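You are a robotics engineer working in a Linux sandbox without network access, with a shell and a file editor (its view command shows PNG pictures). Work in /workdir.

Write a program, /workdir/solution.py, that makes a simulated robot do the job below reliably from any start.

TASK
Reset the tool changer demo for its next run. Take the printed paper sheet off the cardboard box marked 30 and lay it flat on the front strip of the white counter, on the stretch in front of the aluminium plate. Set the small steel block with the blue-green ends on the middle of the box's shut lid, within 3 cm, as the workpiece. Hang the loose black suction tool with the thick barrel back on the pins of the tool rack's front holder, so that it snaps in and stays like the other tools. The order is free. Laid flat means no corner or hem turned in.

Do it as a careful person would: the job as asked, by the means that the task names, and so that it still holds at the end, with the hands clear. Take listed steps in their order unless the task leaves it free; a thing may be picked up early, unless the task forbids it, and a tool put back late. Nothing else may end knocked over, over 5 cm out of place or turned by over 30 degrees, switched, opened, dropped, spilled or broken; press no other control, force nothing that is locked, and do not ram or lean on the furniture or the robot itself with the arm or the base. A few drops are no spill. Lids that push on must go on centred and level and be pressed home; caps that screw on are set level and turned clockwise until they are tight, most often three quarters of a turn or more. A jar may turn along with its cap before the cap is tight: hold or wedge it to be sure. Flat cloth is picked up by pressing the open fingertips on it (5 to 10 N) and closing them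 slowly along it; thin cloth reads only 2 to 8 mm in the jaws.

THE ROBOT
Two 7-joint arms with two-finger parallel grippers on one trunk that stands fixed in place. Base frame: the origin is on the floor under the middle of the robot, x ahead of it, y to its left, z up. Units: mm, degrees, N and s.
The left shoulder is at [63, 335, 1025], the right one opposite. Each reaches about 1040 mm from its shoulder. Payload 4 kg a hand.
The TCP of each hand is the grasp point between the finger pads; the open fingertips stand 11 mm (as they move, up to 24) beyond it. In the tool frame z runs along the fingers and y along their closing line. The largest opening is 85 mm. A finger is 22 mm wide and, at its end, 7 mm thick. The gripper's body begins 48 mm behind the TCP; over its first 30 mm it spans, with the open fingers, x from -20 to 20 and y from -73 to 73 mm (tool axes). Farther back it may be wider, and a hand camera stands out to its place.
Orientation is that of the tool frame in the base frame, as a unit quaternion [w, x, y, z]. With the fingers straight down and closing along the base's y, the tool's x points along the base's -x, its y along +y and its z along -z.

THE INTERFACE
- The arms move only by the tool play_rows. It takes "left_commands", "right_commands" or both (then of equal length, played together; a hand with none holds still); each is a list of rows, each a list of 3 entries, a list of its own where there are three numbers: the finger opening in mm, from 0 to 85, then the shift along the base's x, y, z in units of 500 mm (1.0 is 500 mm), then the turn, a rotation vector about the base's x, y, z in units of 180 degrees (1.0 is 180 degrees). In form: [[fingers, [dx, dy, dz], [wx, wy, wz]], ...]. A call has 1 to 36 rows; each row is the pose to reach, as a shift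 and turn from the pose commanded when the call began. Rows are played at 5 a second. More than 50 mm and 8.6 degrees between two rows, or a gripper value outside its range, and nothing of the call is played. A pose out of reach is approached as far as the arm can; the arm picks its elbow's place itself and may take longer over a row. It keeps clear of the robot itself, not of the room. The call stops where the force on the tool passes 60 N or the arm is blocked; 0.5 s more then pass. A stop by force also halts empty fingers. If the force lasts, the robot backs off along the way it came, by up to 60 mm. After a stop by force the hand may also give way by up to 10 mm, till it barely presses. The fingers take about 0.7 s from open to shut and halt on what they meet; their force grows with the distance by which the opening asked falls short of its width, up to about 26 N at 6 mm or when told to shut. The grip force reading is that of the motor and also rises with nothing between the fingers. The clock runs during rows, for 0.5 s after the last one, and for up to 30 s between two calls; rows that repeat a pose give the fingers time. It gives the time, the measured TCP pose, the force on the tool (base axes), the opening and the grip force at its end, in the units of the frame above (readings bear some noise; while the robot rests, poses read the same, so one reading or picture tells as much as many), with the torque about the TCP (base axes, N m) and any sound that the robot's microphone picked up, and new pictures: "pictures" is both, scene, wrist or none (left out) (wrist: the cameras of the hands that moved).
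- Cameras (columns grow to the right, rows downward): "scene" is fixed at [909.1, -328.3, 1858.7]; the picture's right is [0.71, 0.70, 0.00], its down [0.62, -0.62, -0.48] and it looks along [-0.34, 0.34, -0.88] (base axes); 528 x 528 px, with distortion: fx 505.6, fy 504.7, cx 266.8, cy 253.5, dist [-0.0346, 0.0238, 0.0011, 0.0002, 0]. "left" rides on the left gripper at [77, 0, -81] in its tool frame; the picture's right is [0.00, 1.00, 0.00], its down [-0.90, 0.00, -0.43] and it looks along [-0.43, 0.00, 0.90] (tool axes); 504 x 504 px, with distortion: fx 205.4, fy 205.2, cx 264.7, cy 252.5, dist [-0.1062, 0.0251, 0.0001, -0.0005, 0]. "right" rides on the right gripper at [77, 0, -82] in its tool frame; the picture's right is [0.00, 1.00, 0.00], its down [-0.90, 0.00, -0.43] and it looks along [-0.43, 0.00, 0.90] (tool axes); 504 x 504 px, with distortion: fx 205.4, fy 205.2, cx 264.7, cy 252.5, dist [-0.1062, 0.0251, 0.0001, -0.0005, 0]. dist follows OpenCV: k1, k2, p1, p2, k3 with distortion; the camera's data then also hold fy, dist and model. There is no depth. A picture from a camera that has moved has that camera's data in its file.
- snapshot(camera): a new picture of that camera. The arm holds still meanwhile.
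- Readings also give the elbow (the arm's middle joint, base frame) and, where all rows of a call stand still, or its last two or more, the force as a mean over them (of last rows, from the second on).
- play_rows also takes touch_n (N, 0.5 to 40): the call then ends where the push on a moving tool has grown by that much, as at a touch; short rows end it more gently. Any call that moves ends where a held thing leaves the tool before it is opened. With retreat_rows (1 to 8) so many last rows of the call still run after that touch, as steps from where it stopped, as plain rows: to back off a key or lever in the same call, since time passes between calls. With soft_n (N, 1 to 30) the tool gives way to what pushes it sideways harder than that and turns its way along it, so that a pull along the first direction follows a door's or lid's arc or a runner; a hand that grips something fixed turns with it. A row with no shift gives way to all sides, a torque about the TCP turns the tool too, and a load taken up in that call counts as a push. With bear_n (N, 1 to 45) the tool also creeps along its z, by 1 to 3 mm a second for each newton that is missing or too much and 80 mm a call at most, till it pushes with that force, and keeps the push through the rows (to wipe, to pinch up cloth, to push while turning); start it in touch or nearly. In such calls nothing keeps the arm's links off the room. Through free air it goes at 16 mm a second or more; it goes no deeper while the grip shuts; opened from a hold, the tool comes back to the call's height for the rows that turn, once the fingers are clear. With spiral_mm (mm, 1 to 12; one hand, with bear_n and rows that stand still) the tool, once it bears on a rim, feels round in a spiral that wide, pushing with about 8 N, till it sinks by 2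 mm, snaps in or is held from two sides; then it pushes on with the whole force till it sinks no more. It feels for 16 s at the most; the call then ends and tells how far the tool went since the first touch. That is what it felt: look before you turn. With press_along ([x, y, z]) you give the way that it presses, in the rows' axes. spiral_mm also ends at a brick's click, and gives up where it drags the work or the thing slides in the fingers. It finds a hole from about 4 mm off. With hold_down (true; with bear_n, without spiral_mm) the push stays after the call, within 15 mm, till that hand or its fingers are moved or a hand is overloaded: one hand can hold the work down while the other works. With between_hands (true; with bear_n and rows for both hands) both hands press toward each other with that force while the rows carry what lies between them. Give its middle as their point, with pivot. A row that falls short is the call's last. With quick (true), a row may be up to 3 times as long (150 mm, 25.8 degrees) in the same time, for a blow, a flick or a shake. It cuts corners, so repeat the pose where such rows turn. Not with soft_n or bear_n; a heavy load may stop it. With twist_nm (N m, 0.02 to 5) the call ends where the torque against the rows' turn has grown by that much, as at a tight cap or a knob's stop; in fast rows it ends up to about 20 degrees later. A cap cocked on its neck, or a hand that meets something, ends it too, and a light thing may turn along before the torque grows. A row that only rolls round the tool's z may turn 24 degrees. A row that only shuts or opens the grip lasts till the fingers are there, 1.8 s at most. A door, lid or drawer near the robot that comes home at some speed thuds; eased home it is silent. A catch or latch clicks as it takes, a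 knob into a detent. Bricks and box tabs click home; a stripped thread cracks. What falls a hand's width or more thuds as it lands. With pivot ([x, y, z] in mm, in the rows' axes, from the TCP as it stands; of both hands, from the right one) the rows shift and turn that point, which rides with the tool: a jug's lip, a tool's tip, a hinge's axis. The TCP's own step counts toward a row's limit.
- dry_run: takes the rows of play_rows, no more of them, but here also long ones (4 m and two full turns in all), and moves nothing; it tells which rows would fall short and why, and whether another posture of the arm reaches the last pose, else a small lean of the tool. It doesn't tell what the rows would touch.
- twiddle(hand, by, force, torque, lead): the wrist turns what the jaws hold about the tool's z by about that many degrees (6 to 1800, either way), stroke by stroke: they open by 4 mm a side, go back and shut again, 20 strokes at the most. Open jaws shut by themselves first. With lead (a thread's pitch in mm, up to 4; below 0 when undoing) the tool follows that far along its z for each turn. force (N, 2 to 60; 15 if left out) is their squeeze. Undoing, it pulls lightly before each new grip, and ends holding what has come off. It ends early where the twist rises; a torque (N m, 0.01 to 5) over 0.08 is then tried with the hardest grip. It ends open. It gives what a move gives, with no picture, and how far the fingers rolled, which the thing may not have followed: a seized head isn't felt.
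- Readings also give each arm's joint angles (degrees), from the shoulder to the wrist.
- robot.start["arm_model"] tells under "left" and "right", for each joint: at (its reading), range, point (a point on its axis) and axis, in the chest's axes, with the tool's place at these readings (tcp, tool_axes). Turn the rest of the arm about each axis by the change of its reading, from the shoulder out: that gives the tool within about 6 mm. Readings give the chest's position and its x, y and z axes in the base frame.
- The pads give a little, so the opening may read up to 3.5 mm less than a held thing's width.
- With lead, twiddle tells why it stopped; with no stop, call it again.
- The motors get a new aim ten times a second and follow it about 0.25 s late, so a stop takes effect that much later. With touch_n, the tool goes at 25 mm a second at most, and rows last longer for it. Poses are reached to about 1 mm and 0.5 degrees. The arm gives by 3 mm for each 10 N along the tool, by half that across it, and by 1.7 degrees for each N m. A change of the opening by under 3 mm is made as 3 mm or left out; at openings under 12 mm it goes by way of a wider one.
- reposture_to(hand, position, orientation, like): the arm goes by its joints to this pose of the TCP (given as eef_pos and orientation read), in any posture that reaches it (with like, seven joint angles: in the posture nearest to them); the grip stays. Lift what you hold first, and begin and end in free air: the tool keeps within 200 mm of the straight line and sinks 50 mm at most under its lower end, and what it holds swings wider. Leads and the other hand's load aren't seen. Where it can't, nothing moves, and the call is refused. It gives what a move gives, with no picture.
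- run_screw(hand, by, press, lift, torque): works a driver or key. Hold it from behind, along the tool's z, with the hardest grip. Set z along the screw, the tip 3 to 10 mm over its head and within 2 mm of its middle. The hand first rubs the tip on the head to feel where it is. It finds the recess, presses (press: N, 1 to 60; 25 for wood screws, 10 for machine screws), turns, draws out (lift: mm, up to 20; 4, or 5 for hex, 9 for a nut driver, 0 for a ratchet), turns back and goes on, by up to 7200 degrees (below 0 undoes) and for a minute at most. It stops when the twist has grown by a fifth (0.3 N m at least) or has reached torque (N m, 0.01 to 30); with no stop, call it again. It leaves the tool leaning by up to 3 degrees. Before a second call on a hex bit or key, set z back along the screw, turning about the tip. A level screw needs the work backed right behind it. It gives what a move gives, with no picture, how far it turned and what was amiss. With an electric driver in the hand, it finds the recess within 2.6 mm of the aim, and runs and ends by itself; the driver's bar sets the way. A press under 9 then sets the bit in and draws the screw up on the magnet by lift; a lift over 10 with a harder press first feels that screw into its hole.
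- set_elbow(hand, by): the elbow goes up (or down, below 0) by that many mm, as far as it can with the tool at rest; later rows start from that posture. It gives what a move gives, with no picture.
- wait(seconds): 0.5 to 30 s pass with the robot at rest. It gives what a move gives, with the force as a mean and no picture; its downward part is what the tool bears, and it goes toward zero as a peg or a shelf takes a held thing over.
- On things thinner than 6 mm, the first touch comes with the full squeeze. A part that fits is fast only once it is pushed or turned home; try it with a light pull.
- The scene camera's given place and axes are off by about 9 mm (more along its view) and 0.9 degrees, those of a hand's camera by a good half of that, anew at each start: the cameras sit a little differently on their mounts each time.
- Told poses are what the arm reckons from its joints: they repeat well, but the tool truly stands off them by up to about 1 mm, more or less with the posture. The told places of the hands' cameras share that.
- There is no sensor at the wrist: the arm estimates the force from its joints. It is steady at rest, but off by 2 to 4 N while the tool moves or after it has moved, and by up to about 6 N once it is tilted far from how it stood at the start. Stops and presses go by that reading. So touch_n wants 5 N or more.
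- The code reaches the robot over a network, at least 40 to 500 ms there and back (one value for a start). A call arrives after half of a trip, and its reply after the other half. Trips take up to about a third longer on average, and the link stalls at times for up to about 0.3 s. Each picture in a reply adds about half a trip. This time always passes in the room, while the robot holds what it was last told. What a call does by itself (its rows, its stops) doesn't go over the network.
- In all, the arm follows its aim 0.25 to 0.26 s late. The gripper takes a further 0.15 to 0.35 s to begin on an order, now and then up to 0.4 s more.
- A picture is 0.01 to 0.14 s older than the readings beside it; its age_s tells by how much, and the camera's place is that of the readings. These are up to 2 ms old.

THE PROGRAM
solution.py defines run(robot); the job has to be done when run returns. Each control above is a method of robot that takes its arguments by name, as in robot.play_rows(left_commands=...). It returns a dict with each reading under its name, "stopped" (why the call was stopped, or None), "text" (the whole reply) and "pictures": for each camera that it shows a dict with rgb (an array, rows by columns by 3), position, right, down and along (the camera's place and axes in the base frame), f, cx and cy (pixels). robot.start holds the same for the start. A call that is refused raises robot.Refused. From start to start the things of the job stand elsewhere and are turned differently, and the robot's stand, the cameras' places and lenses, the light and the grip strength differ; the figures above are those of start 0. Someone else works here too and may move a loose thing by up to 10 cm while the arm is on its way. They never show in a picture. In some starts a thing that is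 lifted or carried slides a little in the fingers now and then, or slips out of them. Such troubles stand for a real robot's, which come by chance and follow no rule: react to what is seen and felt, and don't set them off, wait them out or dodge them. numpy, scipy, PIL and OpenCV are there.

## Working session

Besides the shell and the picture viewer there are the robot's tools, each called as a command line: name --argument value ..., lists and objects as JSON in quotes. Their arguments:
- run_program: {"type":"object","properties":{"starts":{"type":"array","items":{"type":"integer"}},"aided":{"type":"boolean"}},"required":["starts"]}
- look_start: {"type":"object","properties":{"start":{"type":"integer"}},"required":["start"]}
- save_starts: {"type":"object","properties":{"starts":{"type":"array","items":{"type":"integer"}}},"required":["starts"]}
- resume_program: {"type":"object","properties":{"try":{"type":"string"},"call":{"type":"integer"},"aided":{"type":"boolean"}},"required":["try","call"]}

Start 0 reads:
clock: 0.0
left_eef_pos: [333.1, 175.5, 1197.2]
left_orientation: [0.0, 0.0, 1.0, 0.001]
left_contact_force: [0.0, 0.0, 0.0]
left_torque: [0.0, 0.0, 0.0]
left_grip_width: 85.2
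left_finger_force: 0.1
left_joint angles: [28.8, 0.7, -0.5, 78.0, 0.1, 101.2, 150.6]
left_elbow: [66.9, 332.0, 1445.9]
right_eef_pos: [366.5, -84.4, 1197.0]
right_orientation: [0.001, -0.001, 1.0, 0.0]
right_contact_force: [0.0, 0.0, 0.0]
right_torque: [0.0, 0.0, 0.0]
right_grip_width: 85.2
right_finger_force: 0.1
right_joint angles: [36.4, 11.9, -3.0, 65.3, 0.7, 102.8, 140.9]
right_elbow: [133.1, -282.9, 1437.0]
chest position: [0.1, 0.0, 1024.7]
chest axes: [[1.0, 0.0, 0.0], [0.0, 1.0, 0.0], [0.0, 0.0, 1.0]]
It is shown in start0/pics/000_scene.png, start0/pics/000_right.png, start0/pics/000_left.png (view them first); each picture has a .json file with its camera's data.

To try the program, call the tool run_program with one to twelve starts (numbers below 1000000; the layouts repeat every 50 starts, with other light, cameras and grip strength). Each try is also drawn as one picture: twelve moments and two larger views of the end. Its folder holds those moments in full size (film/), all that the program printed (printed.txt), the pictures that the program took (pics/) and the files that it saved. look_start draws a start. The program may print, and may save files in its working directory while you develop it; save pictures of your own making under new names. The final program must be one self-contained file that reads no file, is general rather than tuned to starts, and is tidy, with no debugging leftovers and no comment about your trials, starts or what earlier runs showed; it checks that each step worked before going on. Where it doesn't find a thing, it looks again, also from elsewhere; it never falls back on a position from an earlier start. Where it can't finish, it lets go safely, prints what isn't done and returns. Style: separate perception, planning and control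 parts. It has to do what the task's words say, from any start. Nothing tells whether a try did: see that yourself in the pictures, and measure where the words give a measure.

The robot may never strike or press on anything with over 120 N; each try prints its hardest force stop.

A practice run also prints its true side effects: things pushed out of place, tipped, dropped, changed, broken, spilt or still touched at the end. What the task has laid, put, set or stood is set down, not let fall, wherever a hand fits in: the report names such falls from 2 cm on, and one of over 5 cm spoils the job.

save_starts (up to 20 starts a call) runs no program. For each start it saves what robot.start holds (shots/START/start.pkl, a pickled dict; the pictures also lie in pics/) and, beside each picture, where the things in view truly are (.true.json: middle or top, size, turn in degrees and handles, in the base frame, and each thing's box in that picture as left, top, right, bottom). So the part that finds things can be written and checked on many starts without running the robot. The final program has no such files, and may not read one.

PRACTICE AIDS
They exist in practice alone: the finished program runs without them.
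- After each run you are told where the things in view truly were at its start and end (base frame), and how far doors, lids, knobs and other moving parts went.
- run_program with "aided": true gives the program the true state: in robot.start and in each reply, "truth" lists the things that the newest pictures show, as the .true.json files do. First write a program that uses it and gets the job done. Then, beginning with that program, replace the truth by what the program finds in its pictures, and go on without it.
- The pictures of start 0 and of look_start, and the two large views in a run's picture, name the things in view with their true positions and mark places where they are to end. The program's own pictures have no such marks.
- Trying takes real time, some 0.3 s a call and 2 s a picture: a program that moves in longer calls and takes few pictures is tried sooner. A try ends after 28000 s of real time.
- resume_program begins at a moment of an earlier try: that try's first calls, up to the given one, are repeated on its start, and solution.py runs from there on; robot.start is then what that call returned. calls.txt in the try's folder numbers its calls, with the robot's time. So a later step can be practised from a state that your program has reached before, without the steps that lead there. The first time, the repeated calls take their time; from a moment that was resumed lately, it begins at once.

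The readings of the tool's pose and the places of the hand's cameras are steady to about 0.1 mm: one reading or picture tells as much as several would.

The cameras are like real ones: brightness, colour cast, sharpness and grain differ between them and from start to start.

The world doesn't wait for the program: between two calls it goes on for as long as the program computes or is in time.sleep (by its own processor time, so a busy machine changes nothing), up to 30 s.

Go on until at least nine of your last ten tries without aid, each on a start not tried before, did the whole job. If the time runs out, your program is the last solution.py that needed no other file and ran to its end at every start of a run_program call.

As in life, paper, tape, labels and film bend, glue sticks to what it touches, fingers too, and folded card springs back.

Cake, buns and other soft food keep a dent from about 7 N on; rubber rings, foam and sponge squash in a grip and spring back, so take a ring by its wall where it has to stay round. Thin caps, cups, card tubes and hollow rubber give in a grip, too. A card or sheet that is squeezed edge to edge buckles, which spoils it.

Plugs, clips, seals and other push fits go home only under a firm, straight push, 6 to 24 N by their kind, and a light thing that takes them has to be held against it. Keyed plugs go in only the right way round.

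```bash
cd /workdir; ls -laR . | head -50; cat start0/pics/*.json; nproc; free -g; python3 -c "import cv2, scipy, numpy, sys; print(cv2.__version__, scipy.__version__, numpy.__version__, sys.version)"
```

```text
.:
total 16
drwxr-xr-x  4 agent agent 4096 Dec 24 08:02 .
drwxr-xr-x 22 root  root  4096 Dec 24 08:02 ..
drwxr-xr-x  2 agent agent 4096 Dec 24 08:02 pics
drwxr-xr-x  3 agent agent 4096 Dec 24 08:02 start0

./pics:
total 8
drwxr-xr-x 2 agent agent 4096 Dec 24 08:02 .
drwxr-xr-x 4 agent agent 4096 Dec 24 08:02 ..

./start0:
total 12
drwxr-xr-x 3 agent agent 4096 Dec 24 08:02 .
drwxr-xr-x 4 agent agent 4096 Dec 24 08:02 ..
drwxr-xr-x 2 agent agent 4096 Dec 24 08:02 pics

./start0/pics:
total 1008
drwxr-xr-x 2 agent agent   4096 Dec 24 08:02 .
drwxr-xr-x 3 agent agent   4096 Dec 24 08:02 ..
-rw-r--r-- 1 agent agent    268 Jan  1  1970 000_left.json
-rw-r--r-- 1 agent agent 311471 Jan  1  1970 000_left.png
-rw-r--r-- 1 agent agent    274 Jan  1  1970 000_right.json
-rw-r--r-- 1 agent agent 290658 Jan  1  1970 000_right.png
-rw-r--r-- 1 agent agent    274 Jan  1  1970 000_scene.json
-rw-r--r-- 1 agent agent 403901 Jan  1  1970 000_scene.png
{"position": [256.0, 175.3, 1278.8], "right": [0.002, 1.0, 0.001], "down": [0.9022, -0.0021, 0.4313], "along": [0.4313, -0.0, -0.9022], "f": 205.4, "cx": 264.7, "cy": 252.5, "fy": 205.2, "dist": [-0.1062, 0.0251, 0.0001, -0.0005, 0], "model": "radial", "age_s": 0.083}{"position": [288.9, -84.5, 1278.6], "right": [0.0005, 1.0, -0.0007], "down": [0.9021, -0.0002, 0.4315], "along": [0.4315, -0.0009, -0.9021], "f": 205.4, "cx": 264.7, "cy": 252.5, "fy": 205.2, "dist": [-0.1062, 0.0251, 0.0001, -0.0005, 0], "model": "radial", "age_s": 0.093}{"position": [909.1, -328.3, 1858.7], "right": [0.7116, 0.7026, 0.0], "down": [0.6165, -0.6245,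 -0.4795], "along": [-0.3369, 0.3412, -0.8775], "f": 505.6, "cx": 266.8, "cy": 253.5, "fy": 504.7, "dist": [-0.0346, 0.0238, 0.0011, 0.0002, 0], "model": "radial", "age_s": 0.079}2
               total        used        free      shared  buff/cache   available
Mem:               3           0           3           0           0           3
Swap:              0           0           0
4.12.0 1.16.1 2.3.5 3.13.15 (main, Aug  5 2026, 12:25:43) [GCC 15.3.0]
```

View /workdir/start0/pics/000_scene.png

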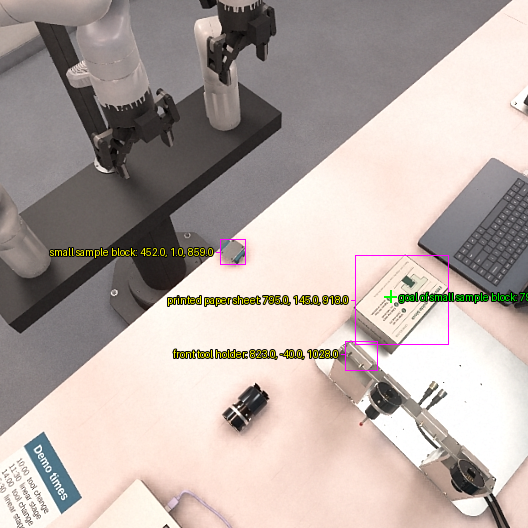

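View /workdir/start0/pics/000_right.png

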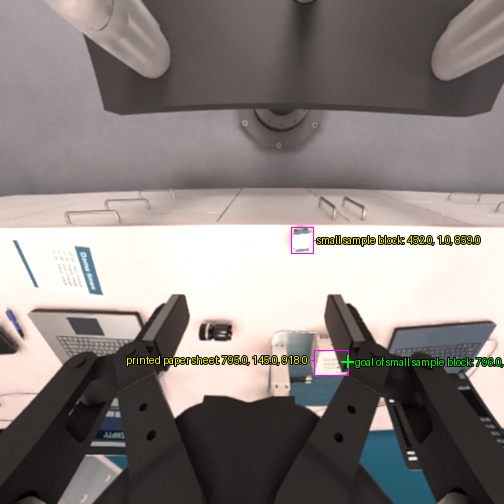

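View /workdir/start0/pics/000_left.png

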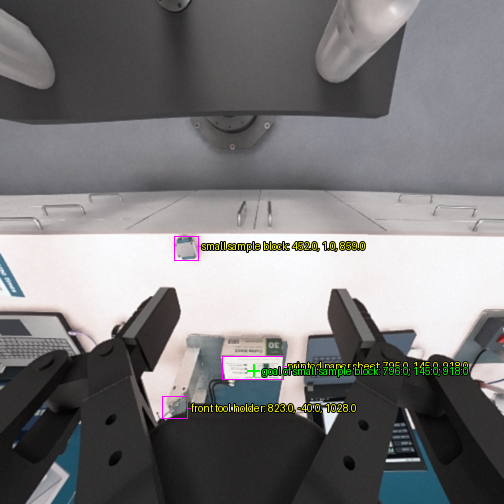

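save_starts --starts '[0,1,2,3,4,5,6,7,8,9,10,11,12,13,14,15,16,17,18,19]'

```text
shots/0: start.pkl, pics/000_scene.true.json, pics/000_right.true.json, pics/000_left.true.json
shots/1: start.pkl, pics/000_scene.true.json, pics/000_right.true.json, pics/000_left.true.json
shots/2: start.pkl, pics/000_scene.true.json, pics/000_right.true.json, pics/000_left.true.json
shots/3: start.pkl, pics/000_scene.true.json, pics/000_right.true.json, pics/000_left.true.json
shots/4: start.pkl, pics/000_scene.true.json, pics/000_right.true.json, pics/000_left.true.json
shots/5: start.pkl, pics/000_scene.true.json, pics/000_right.true.json, pics/000_left.true.json
shots/6: start.pkl, pics/000_scene.true.json, pics/000_right.true.json, pics/000_left.true.json
shots/7: start.pkl, pics/000_scene.true.json, pics/000_right.true.json, pics/000_left.true.json
shots/8: start.pkl, pics/000_scene.true.json, pics/000_right.true.json, pics/000_left.true.json
shots/9: start.pkl, pics/000_scene.true.json, pics/000_right.true.json, pics/000_left.true.json
shots/10: start.pkl, pics/000_scene.true.json, pics/000_right.true.json, pics/000_left.true.json
shots/11: start.pkl, pics/000_scene.true.json, pics/000_right.true.json, pics/000_left.true.json
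shots/12: start.pkl, pics/000_scene.true.json, pics/000_right.true.json, pics/000_left.true.json
shots/13: start.pkl, pics/000_scene.true.json, pics/000_right.true.json, pics/000_left.true.json
shots/14: start.pkl, pics/000_scene.true.json, pics/000_right.true.json, pics/000_left.true.json
shots/15: start.pkl, pics/000_scene.true.json, pics/000_right.true.json, pics/000_left.true.json
shots/16: start.pkl, pics/000_scene.true.json, pics/000_right.true.json, pics/000_left.true.json
shots/17: start.pkl, pics/000_scene.true.json, pics/000_right.true.json, pics/000_left.true.json
shots/18: start.pkl, pics/000_scene.true.json, pics/000_right.true.json, pics/000_left.true.json
shots/19: start.pkl, pics/000_scene.true.json, pics/000_right.true.json, pics/000_left.true.json
```

look_start --start 1

```text
clock: 0.0
left_eef_pos: [328.9, 183.3, 1197.3]
left_orientation: [0.001, 0.0, 1.0, 0.0]
left_contact_force: [0.0, 0.0, 0.0]
left_torque: [0.0, 0.0, 0.0]
left_grip_width: 85.0
left_finger_force: 0.1
left_joint angles: [30.9, -0.4, 2.5, 79.1, 0.0, 101.2, 151.6]
left_elbow: [61.0, 336.1, 1446.1]
right_eef_pos: [358.3, -115.1, 1196.7]
right_orientation: [-0.001, 0.0, 1.0, 0.0]
right_contact_force: [0.0, 0.0, 0.0]
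right_torque: [0.0, 0.0, 0.0]
right_grip_width: 85.0
right_finger_force: 0.0
right_joint angles: [34.6, 8.3, -1.1, 69.8, 0.2, 102.0, 144.2]
right_elbow: [113.0, -300.0, 1441.0]
chest position: [-0.1, -0.1, 1024.7]
chest axes: [[1.0, -0.0002, 0.0], [0.0002, 1.0, 0.0], [0.0, 0.0, 1.0]]
pictures: runs/002_start1/pics/000_scene.png, runs/002_start1/pics/000_right.png, runs/002_start1/pics/000_left.png
```

```bash
cd /workdir; ls shots/0 shots/0/pics; for f in shots/0/pics/*.true.json; do echo $f; cat $f; echo; done; python3 -c "
import pickle
d=pickle.load(open('shots/0/start.pkl','rb'))
for k,v in d.items():
    if k=='pictures':
        for c,p in v.items(): print(c,{a:(b if a!='rgb' else b.shape) for a,b in p.items()})
    else: print(k,v)
"
```

```text
shots/0:
pics
start.pkl

shots/0/pics:
000_left.json
000_left.png
000_left.true.json
000_right.json
000_right.png
000_right.true.json
000_scene.json
000_scene.png
000_scene.true.json
shots/0/pics/000_left.true.json
{"time_s": 0.0, "things": [{"name": "printed paper sheet", "centre": [795.0, 145.0, 918.0], "corners": [[849.0, 63.0, 918.0], [848.0, 228.0, 919.0], [741.0, 228.0, 918.0], [742.0, 63.0, 920.0]], "top_z": 920.0, "own_corners": [[741.0, 228.0, 918.0], [742.0, 63.0, 920.0], [849.0, 63.0, 918.0], [848.0, 228.0, 919.0]], "lies_open": 1.0, "box": [222, 356, 283, 379]}, {"name": "counter front strip", "top": [555.0, 170.0, 850.0], "size": [1120.0, 250.0], "yaw": -90.0}, {"name": "small sample block", "centre": [452.0, 1.0, 859.0], "size": [50.0, 47.0, 19.0], "yaw": -173.0, "tilt": 0, "foot_top_z": [850.0, 869.0], "box": [174, 236, 198, 260]}, {"name": "box top", "top": [796.0, 145.0, 918.0], "size": [168.0, 111.0], "yaw": -90.0}, {"name": "front tool holder", "centre": [823.0, -40.0, 1028.0], "size": [14.0, 51.0, 57.0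], "yaw": 87.0, "tilt": 45, "foot_top_z": [1003.0, 1052.0], "box": [162, 396, 187, 418]}]}
shots/0/pics/000_right.true.json
{"time_s": 0.0, "things": [{"name": "printed paper sheet", "centre": [795.0, 145.0, 918.0], "corners": [[849.0, 63.0, 918.0], [848.0, 228.0, 919.0], [741.0, 228.0, 918.0], [742.0, 63.0, 920.0]], "top_z": 920.0, "own_corners": [[741.0, 228.0, 918.0], [742.0, 63.0, 920.0], [849.0, 63.0, 918.0], [848.0, 228.0, 919.0]], "lies_open": 1.0, "box": [314, 350, 348, 375]}, {"name": "counter front strip", "top": [555.0, 170.0, 850.0], "size": [1120.0, 250.0], "yaw": -90.0}, {"name": "small sample block", "centre": [452.0, 1.0, 859.0], "size": [50.0, 47.0, 19.0], "yaw": -173.0, "tilt": 0, "foot_top_z": [850.0, 869.0], "box": [291, 227, 313, 253]}, {"name": "box top", "top": [796.0, 145.0, 918.0], "size": [168.0, 111.0], "yaw": -90.0}, {"name": "front tool holder", "centre": [823.0, -40.0, 1028.0], "size": [14.0, 51.0, 57.0], "yaw": 87.0, "tilt": 45, "foot_top_z": [1003.0, 1052.0]}]}
shots/0/pics/000_scene.true.json
{"time_s": 0.0, "things": [{"name": "printed paper sheet", "centre": [795.0, 145.0, 918.0], "corners": [[849.0, 63.0, 918.0], [848.0, 228.0, 919.0], [741.0, 228.0, 918.0], [742.0, 63.0, 920.0]], "top_z": 920.0, "own_corners": [[741.0, 228.0, 918.0], [742.0, 63.0, 920.0], [849.0, 63.0, 918.0], [848.0, 228.0, 919.0]], "lies_open": 1.0, "box": [355, 255, 448, 344]}, {"name": "counter front strip", "top": [555.0, 170.0, 850.0], "size": [1120.0, 250.0], "yaw": -90.0}, {"name": "small sample block", "centre": [452.0, 1.0, 859.0], "size": [50.0, 47.0, 19.0], "yaw": -173.0, "tilt": 0, "foot_top_z": [850.0, 869.0], "box": [220, 239, 245, 264]}, {"name": "box top", "top": [796.0, 145.0, 918.0], "size": [168.0, 111.0], "yaw": -90.0}, {"name": "front tool holder",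 "centre": [823.0, -40.0, 1028.0], "size": [14.0, 51.0, 57.0], "yaw": 87.0, "tilt": 45, "foot_top_z": [1003.0, 1052.0], "box": [345, 341, 377, 370]}]}
stopped None
text clock: 0.0
left_eef_pos: [333.1, 175.5, 1197.2]
left_orientation: [0.0, 0.0, 1.0, 0.001]
left_contact_force: [0.0, 0.0, 0.0]
left_torque: [0.0, 0.0, 0.0]
left_grip_width: 85.2
left_finger_force: 0.1
left_joint angles: [28.8, 0.7, -0.5, 78.0, 0.1, 101.2, 150.6]
left_elbow: [66.9, 332.0, 1445.9]
right_eef_pos: [366.5, -84.4, 1197.0]
right_orientation: [0.001, -0.001, 1.0, 0.0]
right_contact_force: [0.0, 0.0, 0.0]
right_torque: [0.0, 0.0, 0.0]
right_grip_width: 85.2
right_finger_force: 0.1
right_joint angles: [36.4, 11.9, -3.0, 65.3, 0.7, 102.8, 140.9]
right_elbow: [133.1, -282.9, 1437.0]
chest position: [0.1, 0.0, 1024.7]
chest axes: [[1.0, 0.0, 0.0], [0.0, 1.0, 0.0], [0.0, 0.0, 1.0]]
clock 0.0
left_eef_pos [333.1, 175.5, 1197.2]
left_orientation [0.0, 0.0, 1.0, 0.001]
left_contact_force [0.0, 0.0, 0.0]
left_torque [0.0, 0.0, 0.0]
left_grip_width 85.2
left_finger_force 0.1
left_joint angles [28.8, 0.7, -0.5, 78.0, 0.1, 101.2, 150.6]
left_elbow [66.9, 332.0, 1445.9]
right_eef_pos [366.5, -84.4, 1197.0]
right_orientation [0.001, -0.001, 1.0, 0.0]
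right_contact_force [0.0, 0.0, 0.0]
right_torque [0.0, 0.0, 0.0]
right_grip_width 85.2
right_finger_force 0.1
right_joint angles [36.4, 11.9, -3.0, 65.3, 0.7, 102.8, 140.9]
right_elbow [133.1, -282.9, 1437.0]
chest position [0.1, 0.0, 1024.7]
chest axes [[1.0, 0.0, 0.0], [0.0, 1.0, 0.0], [0.0, 0.0, 1.0]]
scene {'position': array([ 909.1, -328.3, 1858.7]), 'right': array([0.7116, 0.7026, 0.    ]), 'down': array([ 0.6165, -0.6245, -0.4795]), 'along': array([-0.3369,  0.3412, -0.8775]), 'f': 505.6, 'cx': 266.8, 'cy': 253.5, 'fy': 504.7, 'dist': array([-0.0346,  0.0238,  0.0011,  0.0002,  0.    ]), 'model': 'radial', 'age_s': 0.079, 'rgb': (528, 528, 3)}
right {'position': array([ 288.9,  -84.5, 1278.6]), 'right': array([ 5.e-04,  1.e+00, -7.e-04]), 'down': array([ 9.021e-01, -2.000e-04,  4.315e-01]), 'along': array([ 4.315e-01, -9.000e-04, -9.021e-01]), 'f': 205.4, 'cx': 264.7, 'cy': 252.5, 'fy': 205.2, 'dist': array([-1.062e-01,  2.510e-02,  1.000e-04, -5.000e-04,  0.000e+00]), 'model': 'radial', 'age_s': 0.093, 'rgb': (504, 504, 3)}
left {'position': array([ 256. ,  175.3, 1278.8]), 'right': array([0.002, 1.   , 0.001]), 'down': array([ 0.9022, -0.0021,  0.4313]), 'along': array([ 0.4313, -0.    , -0.9022]), 'f': 205.4, 'cx': 264.7, 'cy': 252.5, 'fy': 205.2, 'dist': array([-1.062e-01,  2.510e-02,  1.000e-04, -5.000e-04,  0.000e+00]), 'model': 'radial', 'age_s': 0.083, 'rgb': (504, 504, 3)}
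arm_model {'left': {'at': [28.84, 0.74, -0.51, 78.04, 0.08, 101.22, 150.65], 'range': [[-175.0, 175.0], [-126.0, 126.0], [-175.0, 175.0], [2.0, 145.0], [-175.0, 175.0], [-117.0, 117.0], [-175.0, 175.0]], 'point': [[60.0, 330.0, -128.4], [62.6, 334.7, 0.0], [68.0, 339.0, 210.4], [67.3, 332.1, 420.7], [242.4, 226.4, 461.3], [332.8, 175.3, 481.9], [332.9, 175.3, 314.5]], 'axis': [[0.0, 0.0, -1.0], [0.4823, 0.876, 0.0], [0.0113, -0.0062, 0.9999], [0.4901, 0.8717, -0.0001], [0.855, -0.4807, 0.1946], [0.4899, 0.8718, 0.0012], [0.0007, 0.001, -1.0]], 'slides': [False, False, False, False, False, False, False], 'tcp': [333.0, 175.4, 172.4], 'tool_axes': [[-1.0, -0.0003, -0.0007], [-0.0003, 1.0, 0.001], [0.0007, 0.001, -1.0]]}, 'right': {'at': [36.4, 11.9, -3.01, 65.3, 0.71, 102.8, 140.89], 'range': [[-175.0, 175.0], [-126.0, 126.0], [-175.0, 175.0], [2.0, 145.0], [-175.0, 175.0], [-117.0, 117.0], [-175.0, 175.0]], 'point': [[60.0, -330.0, -128.4], [63.2, -334.3, 0.0], [101.9, -313.7, 205.9], [132.8, -283.0, 411.8], [286.2, -149.6, 458.1], [366.1, -84.2, 481.6], [366.2, -84.2, 314.1]], 'axis': [[0.0, 0.0, 1.0], [-0.5934, 0.8049, 0.0], [-0.166, -0.1224, -0.9785], [-0.634, 0.7732, 0.0108], [-0.7555, -0.6164, -0.2218], [-0.6319, 0.775, -0.0012], [-0.0009, 0.0008, 1.0]], 'slides': [False, False, False, False, False, False, False], 'tcp': [366.3, -84.3, 172.1], 'tool_axes': [[-1.0, -0.0015, -0.0009], [-0.0015, 1.0, -0.0008], [0.0009, -0.0008, -1.0]]}}
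```

save_starts --starts '[20,21,22,23,24,25,26,27,28,29,30,31,32,33,34,35,36,37,38,39]'

```text
shots/20: start.pkl, pics/000_scene.true.json, pics/000_right.true.json, pics/000_left.true.json
shots/21: start.pkl, pics/000_scene.true.json, pics/000_right.true.json, pics/000_left.true.json
shots/22: start.pkl, pics/000_scene.true.json, pics/000_right.true.json, pics/000_left.true.json
shots/23: start.pkl, pics/000_scene.true.json, pics/000_right.true.json, pics/000_left.true.json
shots/24: start.pkl, pics/000_scene.true.json, pics/000_right.true.json, pics/000_left.true.json
shots/25: start.pkl, pics/000_scene.true.json, pics/000_right.true.json, pics/000_left.true.json
shots/26: start.pkl, pics/000_scene.true.json, pics/000_right.true.json, pics/000_left.true.json
shots/27: start.pkl, pics/000_scene.true.json, pics/000_right.true.json, pics/000_left.true.json
shots/28: start.pkl, pics/000_scene.true.json, pics/000_right.true.json, pics/000_left.true.json
shots/29: start.pkl, pics/000_scene.true.json, pics/000_right.true.json, pics/000_left.true.json
shots/30: start.pkl, pics/000_scene.true.json, pics/000_right.true.json, pics/000_left.true.json
shots/31: start.pkl, pics/000_scene.true.json, pics/000_right.true.json, pics/000_left.true.json
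shots/32: start.pkl, pics/000_scene.true.json, pics/000_right.true.json, pics/000_left.true.json
shots/33: start.pkl, pics/000_scene.true.json, pics/000_right.true.json, pics/000_left.true.json
shots/34: start.pkl, pics/000_scene.true.json, pics/000_right.true.json, pics/000_left.true.json
shots/35: start.pkl, pics/000_scene.true.json, pics/000_right.true.json, pics/000_left.true.json
shots/36: start.pkl, pics/000_scene.true.json, pics/000_right.true.json, pics/000_left.true.json
shots/37: start.pkl, pics/000_scene.true.json, pics/000_right.true.json, pics/000_left.true.json
shots/38: start.pkl, pics/000_scene.true.json, pics/000_right.true.json, pics/000_left.true.json
shots/39: start.pkl, pics/000_scene.true.json, pics/000_right.true.json, pics/000_left.true.json
```

save_starts --starts '[40,41,42,43,44,45,46,47,48,49]'

```text
shots/40: start.pkl, pics/000_scene.true.json, pics/000_right.true.json, pics/000_left.true.json
shots/41: start.pkl, pics/000_scene.true.json, pics/000_right.true.json, pics/000_left.true.json
shots/42: start.pkl, pics/000_scene.true.json, pics/000_right.true.json, pics/000_left.true.json
shots/43: start.pkl, pics/000_scene.true.json, pics/000_right.true.json, pics/000_left.true.json
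shots/44: start.pkl, pics/000_scene.true.json, pics/000_right.true.json, pics/000_left.true.json
shots/45: start.pkl, pics/000_scene.true.json, pics/000_right.true.json, pics/000_left.true.json
shots/46: start.pkl, pics/000_scene.true.json, pics/000_right.true.json, pics/000_left.true.json
shots/47: start.pkl, pics/000_scene.true.json, pics/000_right.true.json, pics/000_left.true.json
shots/48: start.pkl, pics/000_scene.true.json, pics/000_right.true.json, pics/000_left.true.json
shots/49: start.pkl, pics/000_scene.true.json, pics/000_right.true.json, pics/000_left.true.json
```

```bash
cd /workdir; python3 -c "
import json,pickle
for s in range(50):
    T={}
    for c in ['scene','left','right']:
        for t in json.load(open(f'shots/{s}/pics/000_{c}.true.json'))['things']: T[t['name']]=t
    d=pickle.load(open(f'shots/{s}/start.pkl','rb'))
    print(s, d['chest position'], d['pictures']['scene']['position'], d['pictures']['scene']['along'])
    for n,t in T.items():
        print('    ',n,{k:v for k,v in t.items() if k not in('name','box','own_corners','lies_open')})
" > all.txt; head -90 all.txt; grep -o '^     [a-z ]*' all.txt | sort | uniq -c
python3 -c "
import cv2,numpy as np
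for k in range(0,48,12):
    ims=[cv2.imread(f'/workdir/shots/{s}/pics/000_scene.png') for s in range(k,k+12)]
    cv2.imwrite(f'/workdir/pics/m{k}.png',np.vstack([np.hstack(ims[i:i+4]) for i in range(0,12,4)]))
"
```

```text
0 [0.1, 0.0, 1024.7] [ 909.1 -328.3 1858.7] [-0.3369  0.3412 -0.8775]
     printed paper sheet {'centre': [795.0, 145.0, 918.0], 'corners': [[849.0, 63.0, 918.0], [848.0, 228.0, 919.0], [741.0, 228.0, 918.0], [742.0, 63.0, 920.0]], 'top_z': 920.0}
     counter front strip {'top': [555.0, 170.0, 850.0], 'size': [1120.0, 250.0], 'yaw': -90.0}
     small sample block {'centre': [452.0, 1.0, 859.0], 'size': [50.0, 47.0, 19.0], 'yaw': -173.0, 'tilt': 0, 'foot_top_z': [850.0, 869.0]}
     box top {'top': [796.0, 145.0, 918.0], 'size': [168.0, 111.0], 'yaw': -90.0}
     front tool holder {'centre': [823.0, -40.0, 1028.0], 'size': [14.0, 51.0, 57.0], 'yaw': 87.0, 'tilt': 45, 'foot_top_z': [1003.0, 1052.0]}
1 [-0.1, -0.1, 1024.7] [ 834.3 -484.7 1795.3] [-0.2517  0.4715 -0.8452]
     printed paper sheet {'centre': [795.0, 145.0, 918.0], 'corners': [[849.0, 63.0, 918.0], [848.0, 228.0, 919.0], [741.0, 227.0, 918.0], [742.0, 63.0, 920.0]], 'top_z': 920.0}
     counter front strip {'top': [555.0, 170.0, 850.0], 'size': [1120.0, 250.0], 'yaw': -90.0}
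     small sample block {'centre': [675.0, 3.0, 859.0], 'size': [50.0, 47.0, 19.0], 'yaw': 76.0, 'tilt': 0, 'foot_top_z': [850.0, 869.0]}
     box top {'top': [796.0, 145.0, 918.0], 'size': [168.0, 111.0], 'yaw': -90.0}
     front tool holder {'centre': [823.0, -40.0, 1028.0], 'size': [14.0, 51.0, 57.0], 'yaw': 87.0, 'tilt': 45, 'foot_top_z': [1003.0, 1052.0]}
2 [0.2, -0.3, 1024.7] [1210.6  753.7 1604.6] [-0.6212 -0.5363 -0.5714]
     printed paper sheet {'centre': [845.0, 95.0, 918.0], 'corners': [[899.0, 13.0, 918.0], [898.0, 178.0, 919.0], [791.0, 177.0, 918.0], [792.0, 13.0, 920.0]], 'top_z': 920.0}
     counter front strip {'top': [605.0, 120.0, 850.0], 'size': [1120.0, 250.0], 'yaw': -90.0}
     small sample block {'centre': [659.0, -365.0, 859.0], 'size': [50.0, 47.0, 19.0], 'yaw': -138.0, 'tilt': 0, 'foot_top_z': [850.0, 869.0]}
     box top {'top': [846.0, 95.0, 918.0], 'size': [168.0, 111.0], 'yaw': -90.0}
     front tool holder {'centre': [873.0, -90.0, 1028.0], 'size': [14.0, 51.0, 57.0], 'yaw': 87.0, 'tilt': 45, 'foot_top_z': [1003.0, 1052.0]}
3 [0.0, -0.1, 1024.7] [ 679.7  771.4 1824.6] [-0.1189 -0.5477 -0.8282]
     printed paper sheet {'centre': [795.0, 95.0, 918.0], 'corners': [[849.0, 13.0, 918.0], [848.0, 178.0, 919.0], [741.0, 177.0, 918.0], [742.0, 13.0, 920.0]], 'top_z': 920.0}
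     counter front strip {'top': [555.0, 120.0, 850.0], 'size': [1120.0, 250.0], 'yaw': -90.0}
     small sample block {'centre': [471.0, -351.0, 859.0], 'size': [50.0, 47.0, 19.0], 'yaw': -14.0, 'tilt': 0, 'foot_top_z': [850.0, 869.0]}
     box top {'top': [796.0, 95.0, 918.0], 'size': [168.0, 111.0], 'yaw': -90.0}
     front tool holder {'centre': [823.0, -90.0, 1028.0], 'size': [14.0, 51.0, 57.0], 'yaw': 87.0, 'tilt': 45, 'foot_top_z': [1003.0, 1052.0]}
4 [-0.0, 0.1, 1025.0] [ 736.2 -627.3 1750.1] [-0.2272  0.5563 -0.7993]
     printed paper sheet {'centre': [845.0, 145.0, 918.0], 'corners': [[899.0, 63.0, 918.0], [898.0, 228.0, 919.0], [791.0, 227.0, 918.0], [792.0, 63.0, 920.0]], 'top_z': 920.0}
     counter front strip {'top': [605.0, 170.0, 850.0], 'size': [1120.0, 250.0], 'yaw': -90.0}
     small sample block {'centre': [534.0, -396.0, 859.0], 'size': [50.0, 47.0, 19.0], 'yaw': 79.0, 'tilt': 0, 'foot_top_z': [850.0, 869.0]}
     box top {'top': [846.0, 145.0, 918.0], 'size': [168.0, 111.0], 'yaw': -90.0}
     front tool holder {'centre': [873.0, -40.0, 1028.0], 'size': [14.0, 51.0, 57.0], 'yaw': 87.0, 'tilt': 45, 'foot_top_z': [1003.0, 1052.0]}
5 [-0.2, -0.0, 1024.9] [ 933.7 -433.  1773.9] [-0.4029  0.4054 -0.8206]
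     printed paper sheet {'centre': [795.0, 145.0, 918.0], 'corners': [[849.0, 63.0, 918.0], [848.0, 228.0, 919.0], [741.0, 227.0, 918.0], [742.0, 63.0, 920.0]], 'top_z': 920.0}
     counter front strip {'top': [555.0, 170.0, 850.0], 'size': [1120.0, 250.0], 'yaw': -90.0}
     small sample block {'centre': [454.0, -190.0, 859.0], 'size': [50.0, 47.0, 19.0], 'yaw': -71.0, 'tilt': 0, 'foot_top_z': [850.0, 869.0]}
     box top {'top': [796.0, 145.0, 918.0], 'size': [168.0, 111.0], 'yaw': -90.0}
     front tool holder {'centre': [823.0, -40.0, 1028.0], 'size': [14.0, 51.0, 57.0], 'yaw': 87.0, 'tilt': 45, 'foot_top_z': [1003.0, 1052.0]}
6 [-0.1, 0.1, 1024.9] [1093.9 -374.7 1824.8] [-0.4542  0.3422 -0.8225]
     printed paper sheet {'centre': [845.0, 95.0, 918.0], 'corners': [[899.0, 13.0, 918.0], [898.0, 178.0, 919.0], [791.0, 177.0, 918.0], [792.0, 13.0, 920.0]], 'top_z': 920.0}
     counter front strip {'top': [605.0, 120.0, 850.0], 'size': [1120.0, 250.0], 'yaw': -90.0}
     small sample block {'centre': [731.0, 70.0, 859.0], 'size': [50.0, 47.0, 19.0], 'yaw': -22.0, 'tilt': 0, 'foot_top_z': [850.0, 869.0]}
     box top {'top': [846.0, 95.0, 918.0], 'size': [168.0, 111.0], 'yaw': -90.0}
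     front tool holder {'centre': [873.0, -90.0, 1028.0], 'size': [14.0, 51.0, 57.0], 'yaw': 87.0, 'tilt': 45, 'foot_top_z': [1003.0, 1052.0]}
7 [0.1, 0.0, 1024.7] [ 791.1  925.  1632.6] [-0.2862 -0.6855 -0.6695]
     printed paper sheet {'centre': [745.0, 95.0, 918.0], 'corners': [[799.0, 13.0, 918.0], [798.0, 178.0, 919.0], [691.0, 177.0, 918.0], [692.0, 13.0, 920.0]], 'top_z': 920.0}
     counter front strip {'top': [505.0, 120.0, 850.0], 'size': [1120.0, 250.0], 'yaw': -90.0}
     small sample block {'centre': [562.0, -26.0, 859.0], 'size': [50.0, 47.0, 19.0], 'yaw': 125.0, 'tilt': 0, 'foot_top_z': [850.0, 869.0]}
     box top {'top': [746.0, 95.0, 918.0], 'size': [168.0, 111.0], 'yaw': -90.0}
     front tool holder {'centre': [773.0, -90.0, 1028.0], 'size': [14.0, 51.0, 57.0], 'yaw': 87.0, 'tilt': 45, 'foot_top_z': [1003.0, 1052.0]}
8 [-0.0, -0.0, 1024.9] [ 921.3  962.7 1554.7] [-0.3298 -0.7278 -0.6013]
     printed paper sheet {'centre': [845.0, 95.0, 918.0], 'corners': [[899.0, 13.0, 918.0], [898.0, 178.0, 919.0], [791.0, 177.0, 918.0], [792.0, 13.0, 920.0]], 'top_z': 920.0}
     counter front strip {'top': [605.0, 120.0, 850.0], 'size': [1120.0, 250.0], 'yaw': -90.0}
     small sample block {'centre': [602.0, -275.0, 859.0], 'size': [50.0, 47.0, 19.0], 'yaw': 81.0, 'tilt': 0, 'foot_top_z': [850.0, 869.0]}
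     box top {'top': [846.0, 95.0, 918.0], 'size': [168.0, 111.0], 'yaw': -90.0}
     front tool holder {'centre': [873.0, -90.0, 1028.0], 'size': [14.0, 51.0, 57.0], 'yaw': 87.0, 'tilt': 45, 'foot_top_z': [1003.0, 1052.0]}
9 [-0.1, -0.1, 1024.8] [ 804.9 -645.7 1691.3] [-0.2398  0.5848 -0.7749]
     printed paper sheet {'centre': [795.0, 95.0, 918.0], 'corners': [[849.0, 13.0, 918.0], [848.0, 178.0, 919.0], [741.0, 177.0, 918.0], [742.0, 13.0, 920.0]], 'top_z': 920.0}
     counter front strip {'top': [555.0, 120.0, 850.0], 'size': [1120.0, 250.0], 'yaw': -90.0}
     small sample block {'centre': [790.0, -220.0, 859.0], 'size': [50.0, 47.0, 19.0], 'yaw': -90.0, 'tilt': 0, 'foot_top_z': [850.0, 869.0]}
     box top {'top': [796.0, 95.0, 918.0], 'size': [168.0, 111.0], 'yaw': -90.0}
     front tool holder {'centre': [823.0, -90.0, 1028.0], 'size': [14.0, 51.0, 57.0], 'yaw': 87.0, 'tilt': 45, 'foot_top_z': [1003.0, 1052.0]}
10 [0.0, 0.1, 1024.7] [1155.9 -946.5 1694.8] [-0.472   0.6652 -0.5786]
     printed paper sheet {'centre': [795.0, 95.0, 918.0], 'corners': [[849.0, 13.0, 918.0], [848.0, 178.0, 919.0], [741.0, 177.0, 918.0], [742.0, 13.0, 920.0]], 'top_z': 920.0}
     counter front strip {'top': [555.0, 120.0, 850.0], 'size': [1120.0, 250.0], 'yaw': -90.0}
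     small sample block {'centre': [534.0, -272.0, 859.0], 'size': [50.0, 47.0, 19.0], 'yaw': 43.0, 'tilt': 0, 'foot_top_z': [850.0, 869.0]}
     box top {'top': [796.0, 95.0, 918.0], 'size': [168.0, 111.0], 'yaw': -90.0}
     front tool holder {'centre': [823.0, -90.0, 1028.0], 'size': [14.0, 51.0, 57.0], 'yaw': 87.0, 'tilt': 45, 'foot_top_z': [1003.0, 1052.0]}
11 [0.3, -0.1, 1024.8] [ 800.9 1113.9 2025.8] [-0.1681 -0.6316 -0.7569]
     printed paper sheet {'centre': [795.0, 145.0, 918.0], 'corners': [[849.0, 63.0, 918.0], [848.0, 228.0, 919.0], [741.0, 227.0, 918.0], [742.0, 63.0, 920.0]], 'top_z': 920.0}
     counter front strip {'top': [555.0, 170.0, 850.0], 'size': [1120.0, 250.0], 'yaw': -90.0}
     small sample block {'centre': [582.0, -369.0, 859.0], 'size': [50.0, 47.0, 19.0], 'yaw': -113.0, 'tilt': 0, 'foot_top_z': [850.0, 869.0]}
     box top {'top': [796.0, 145.0, 918.0], 'size': [168.0, 111.0], 'yaw': -90.0}
     front tool holder {'centre': [823.0, -40.0, 1028.0], 'size': [14.0, 51.0, 57.0], 'yaw': 87.0, 'tilt': 45, 'foot_top_z': [1003.0, 1052.0]}
12 [-0.0, 0.0, 1024.8] [ 774.9  844.  1808.6] [-0.2038 -0.5742 -0.7929]
     printed paper sheet {'centre': [795.0, 145.0, 918.0], 'corners': [[849.0, 63.0, 918.0], [848.0, 228.0, 919.0], [741.0, 227.0, 918.0], [742.0, 63.0, 920.0]], 'top_z': 920.0}
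     counter front strip {'top': [555.0, 170.0, 850.0], 'size': [1120.0, 250.0], 'yaw': -90.0}
     small sample block {'centre': [442.0, -285.0, 859.0], 'size': [50.0, 47.0, 19.0], 'yaw': -167.0, 'tilt': 0, 'foot_top_z': [850.0, 869.0]}
     box top {'top': [796.0, 145.0, 918.0], 'size': [168.0, 111.0], 'yaw': -90.0}
     front tool holder {'centre': [823.0, -40.0, 1028.0], 'size': [14.0, 51.0, 57.0], 'yaw': 87.0, 'tilt': 45, 'foot_top_z': [1003.0, 1052.0]}
13 [0.0, 0.1, 1024.8] [ 875.6 -668.5 1698.4] [-0.2846  0.5641 -0.7751]
     printed paper sheet {'centre': [795.0, 45.0, 918.0], 'corners': [[849.0, -37.0, 918.0], [848.0, 128.0, 919.0], [741.0, 127.0, 918.0], [742.0, -37.0, 920.0]], 'top_z': 920.0}
     counter front strip {'top': [555.0, 70.0, 850.0], 'size': [1120.0, 250.0], 'yaw': -90.0}
     small sample block {'centre': [628.0, -254.0, 859.0], 'size': [50.0, 47.0, 19.0], 'yaw': -161.0, 'tilt': 0, 'foot_top_z': [850.0, 869.0]}
     box top {'top': [796.0, 45.0, 918.0], 'size': [168.0, 111.0], 'yaw': -90.0}
     front tool holder {'centre': [823.0, -140.0, 1028.0], 'size': [14.0, 51.0, 57.0], 'yaw': 87.0, 'tilt': 45, 'foot_top_z': [1003.0, 1052.0]}
14 [-0.1, -0.1, 1024.7] [ 940.1  836.2 1674.9] [-0.4424 -0.604  -0.6629]
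     printed paper sheet {'centre': [745.0, 95.0, 918.0], 'corners': [[799.0, 13.0, 918.0], [798.0, 178.0, 919.0], [691.0, 177.0, 918.0], [692.0, 13.0, 920.0]], 'top_z': 920.0}
     counter front strip {'top': [505.0, 120.0, 850.0], 'size': [1120.0, 250.0], 'yaw': -90.0}
     small sample block {'centre': [624.0, 41.0, 859.0], 'size': [50.0, 47.0, 19.0], 'yaw': 168.0, 'tilt': 0, 'foot_top_z': [850.0, 869.0]}
     box top {'top': [746.0, 95.0, 918.0], 'size': [168.0, 111.0], 'yaw': -90.0}
     front tool holder {'centre': [773.0, -90.0, 1028.0], 'size': [14.0, 51.0, 57.0], 'yaw': 87.0, 'tilt': 45, 'foot_top_z': [1003.0, 1052.0]}
     50      box top 
     50      counter front strip 
     50      front tool holder 
     50      printed paper sheet 
     50      small sample block 
      1      suction tool 
```

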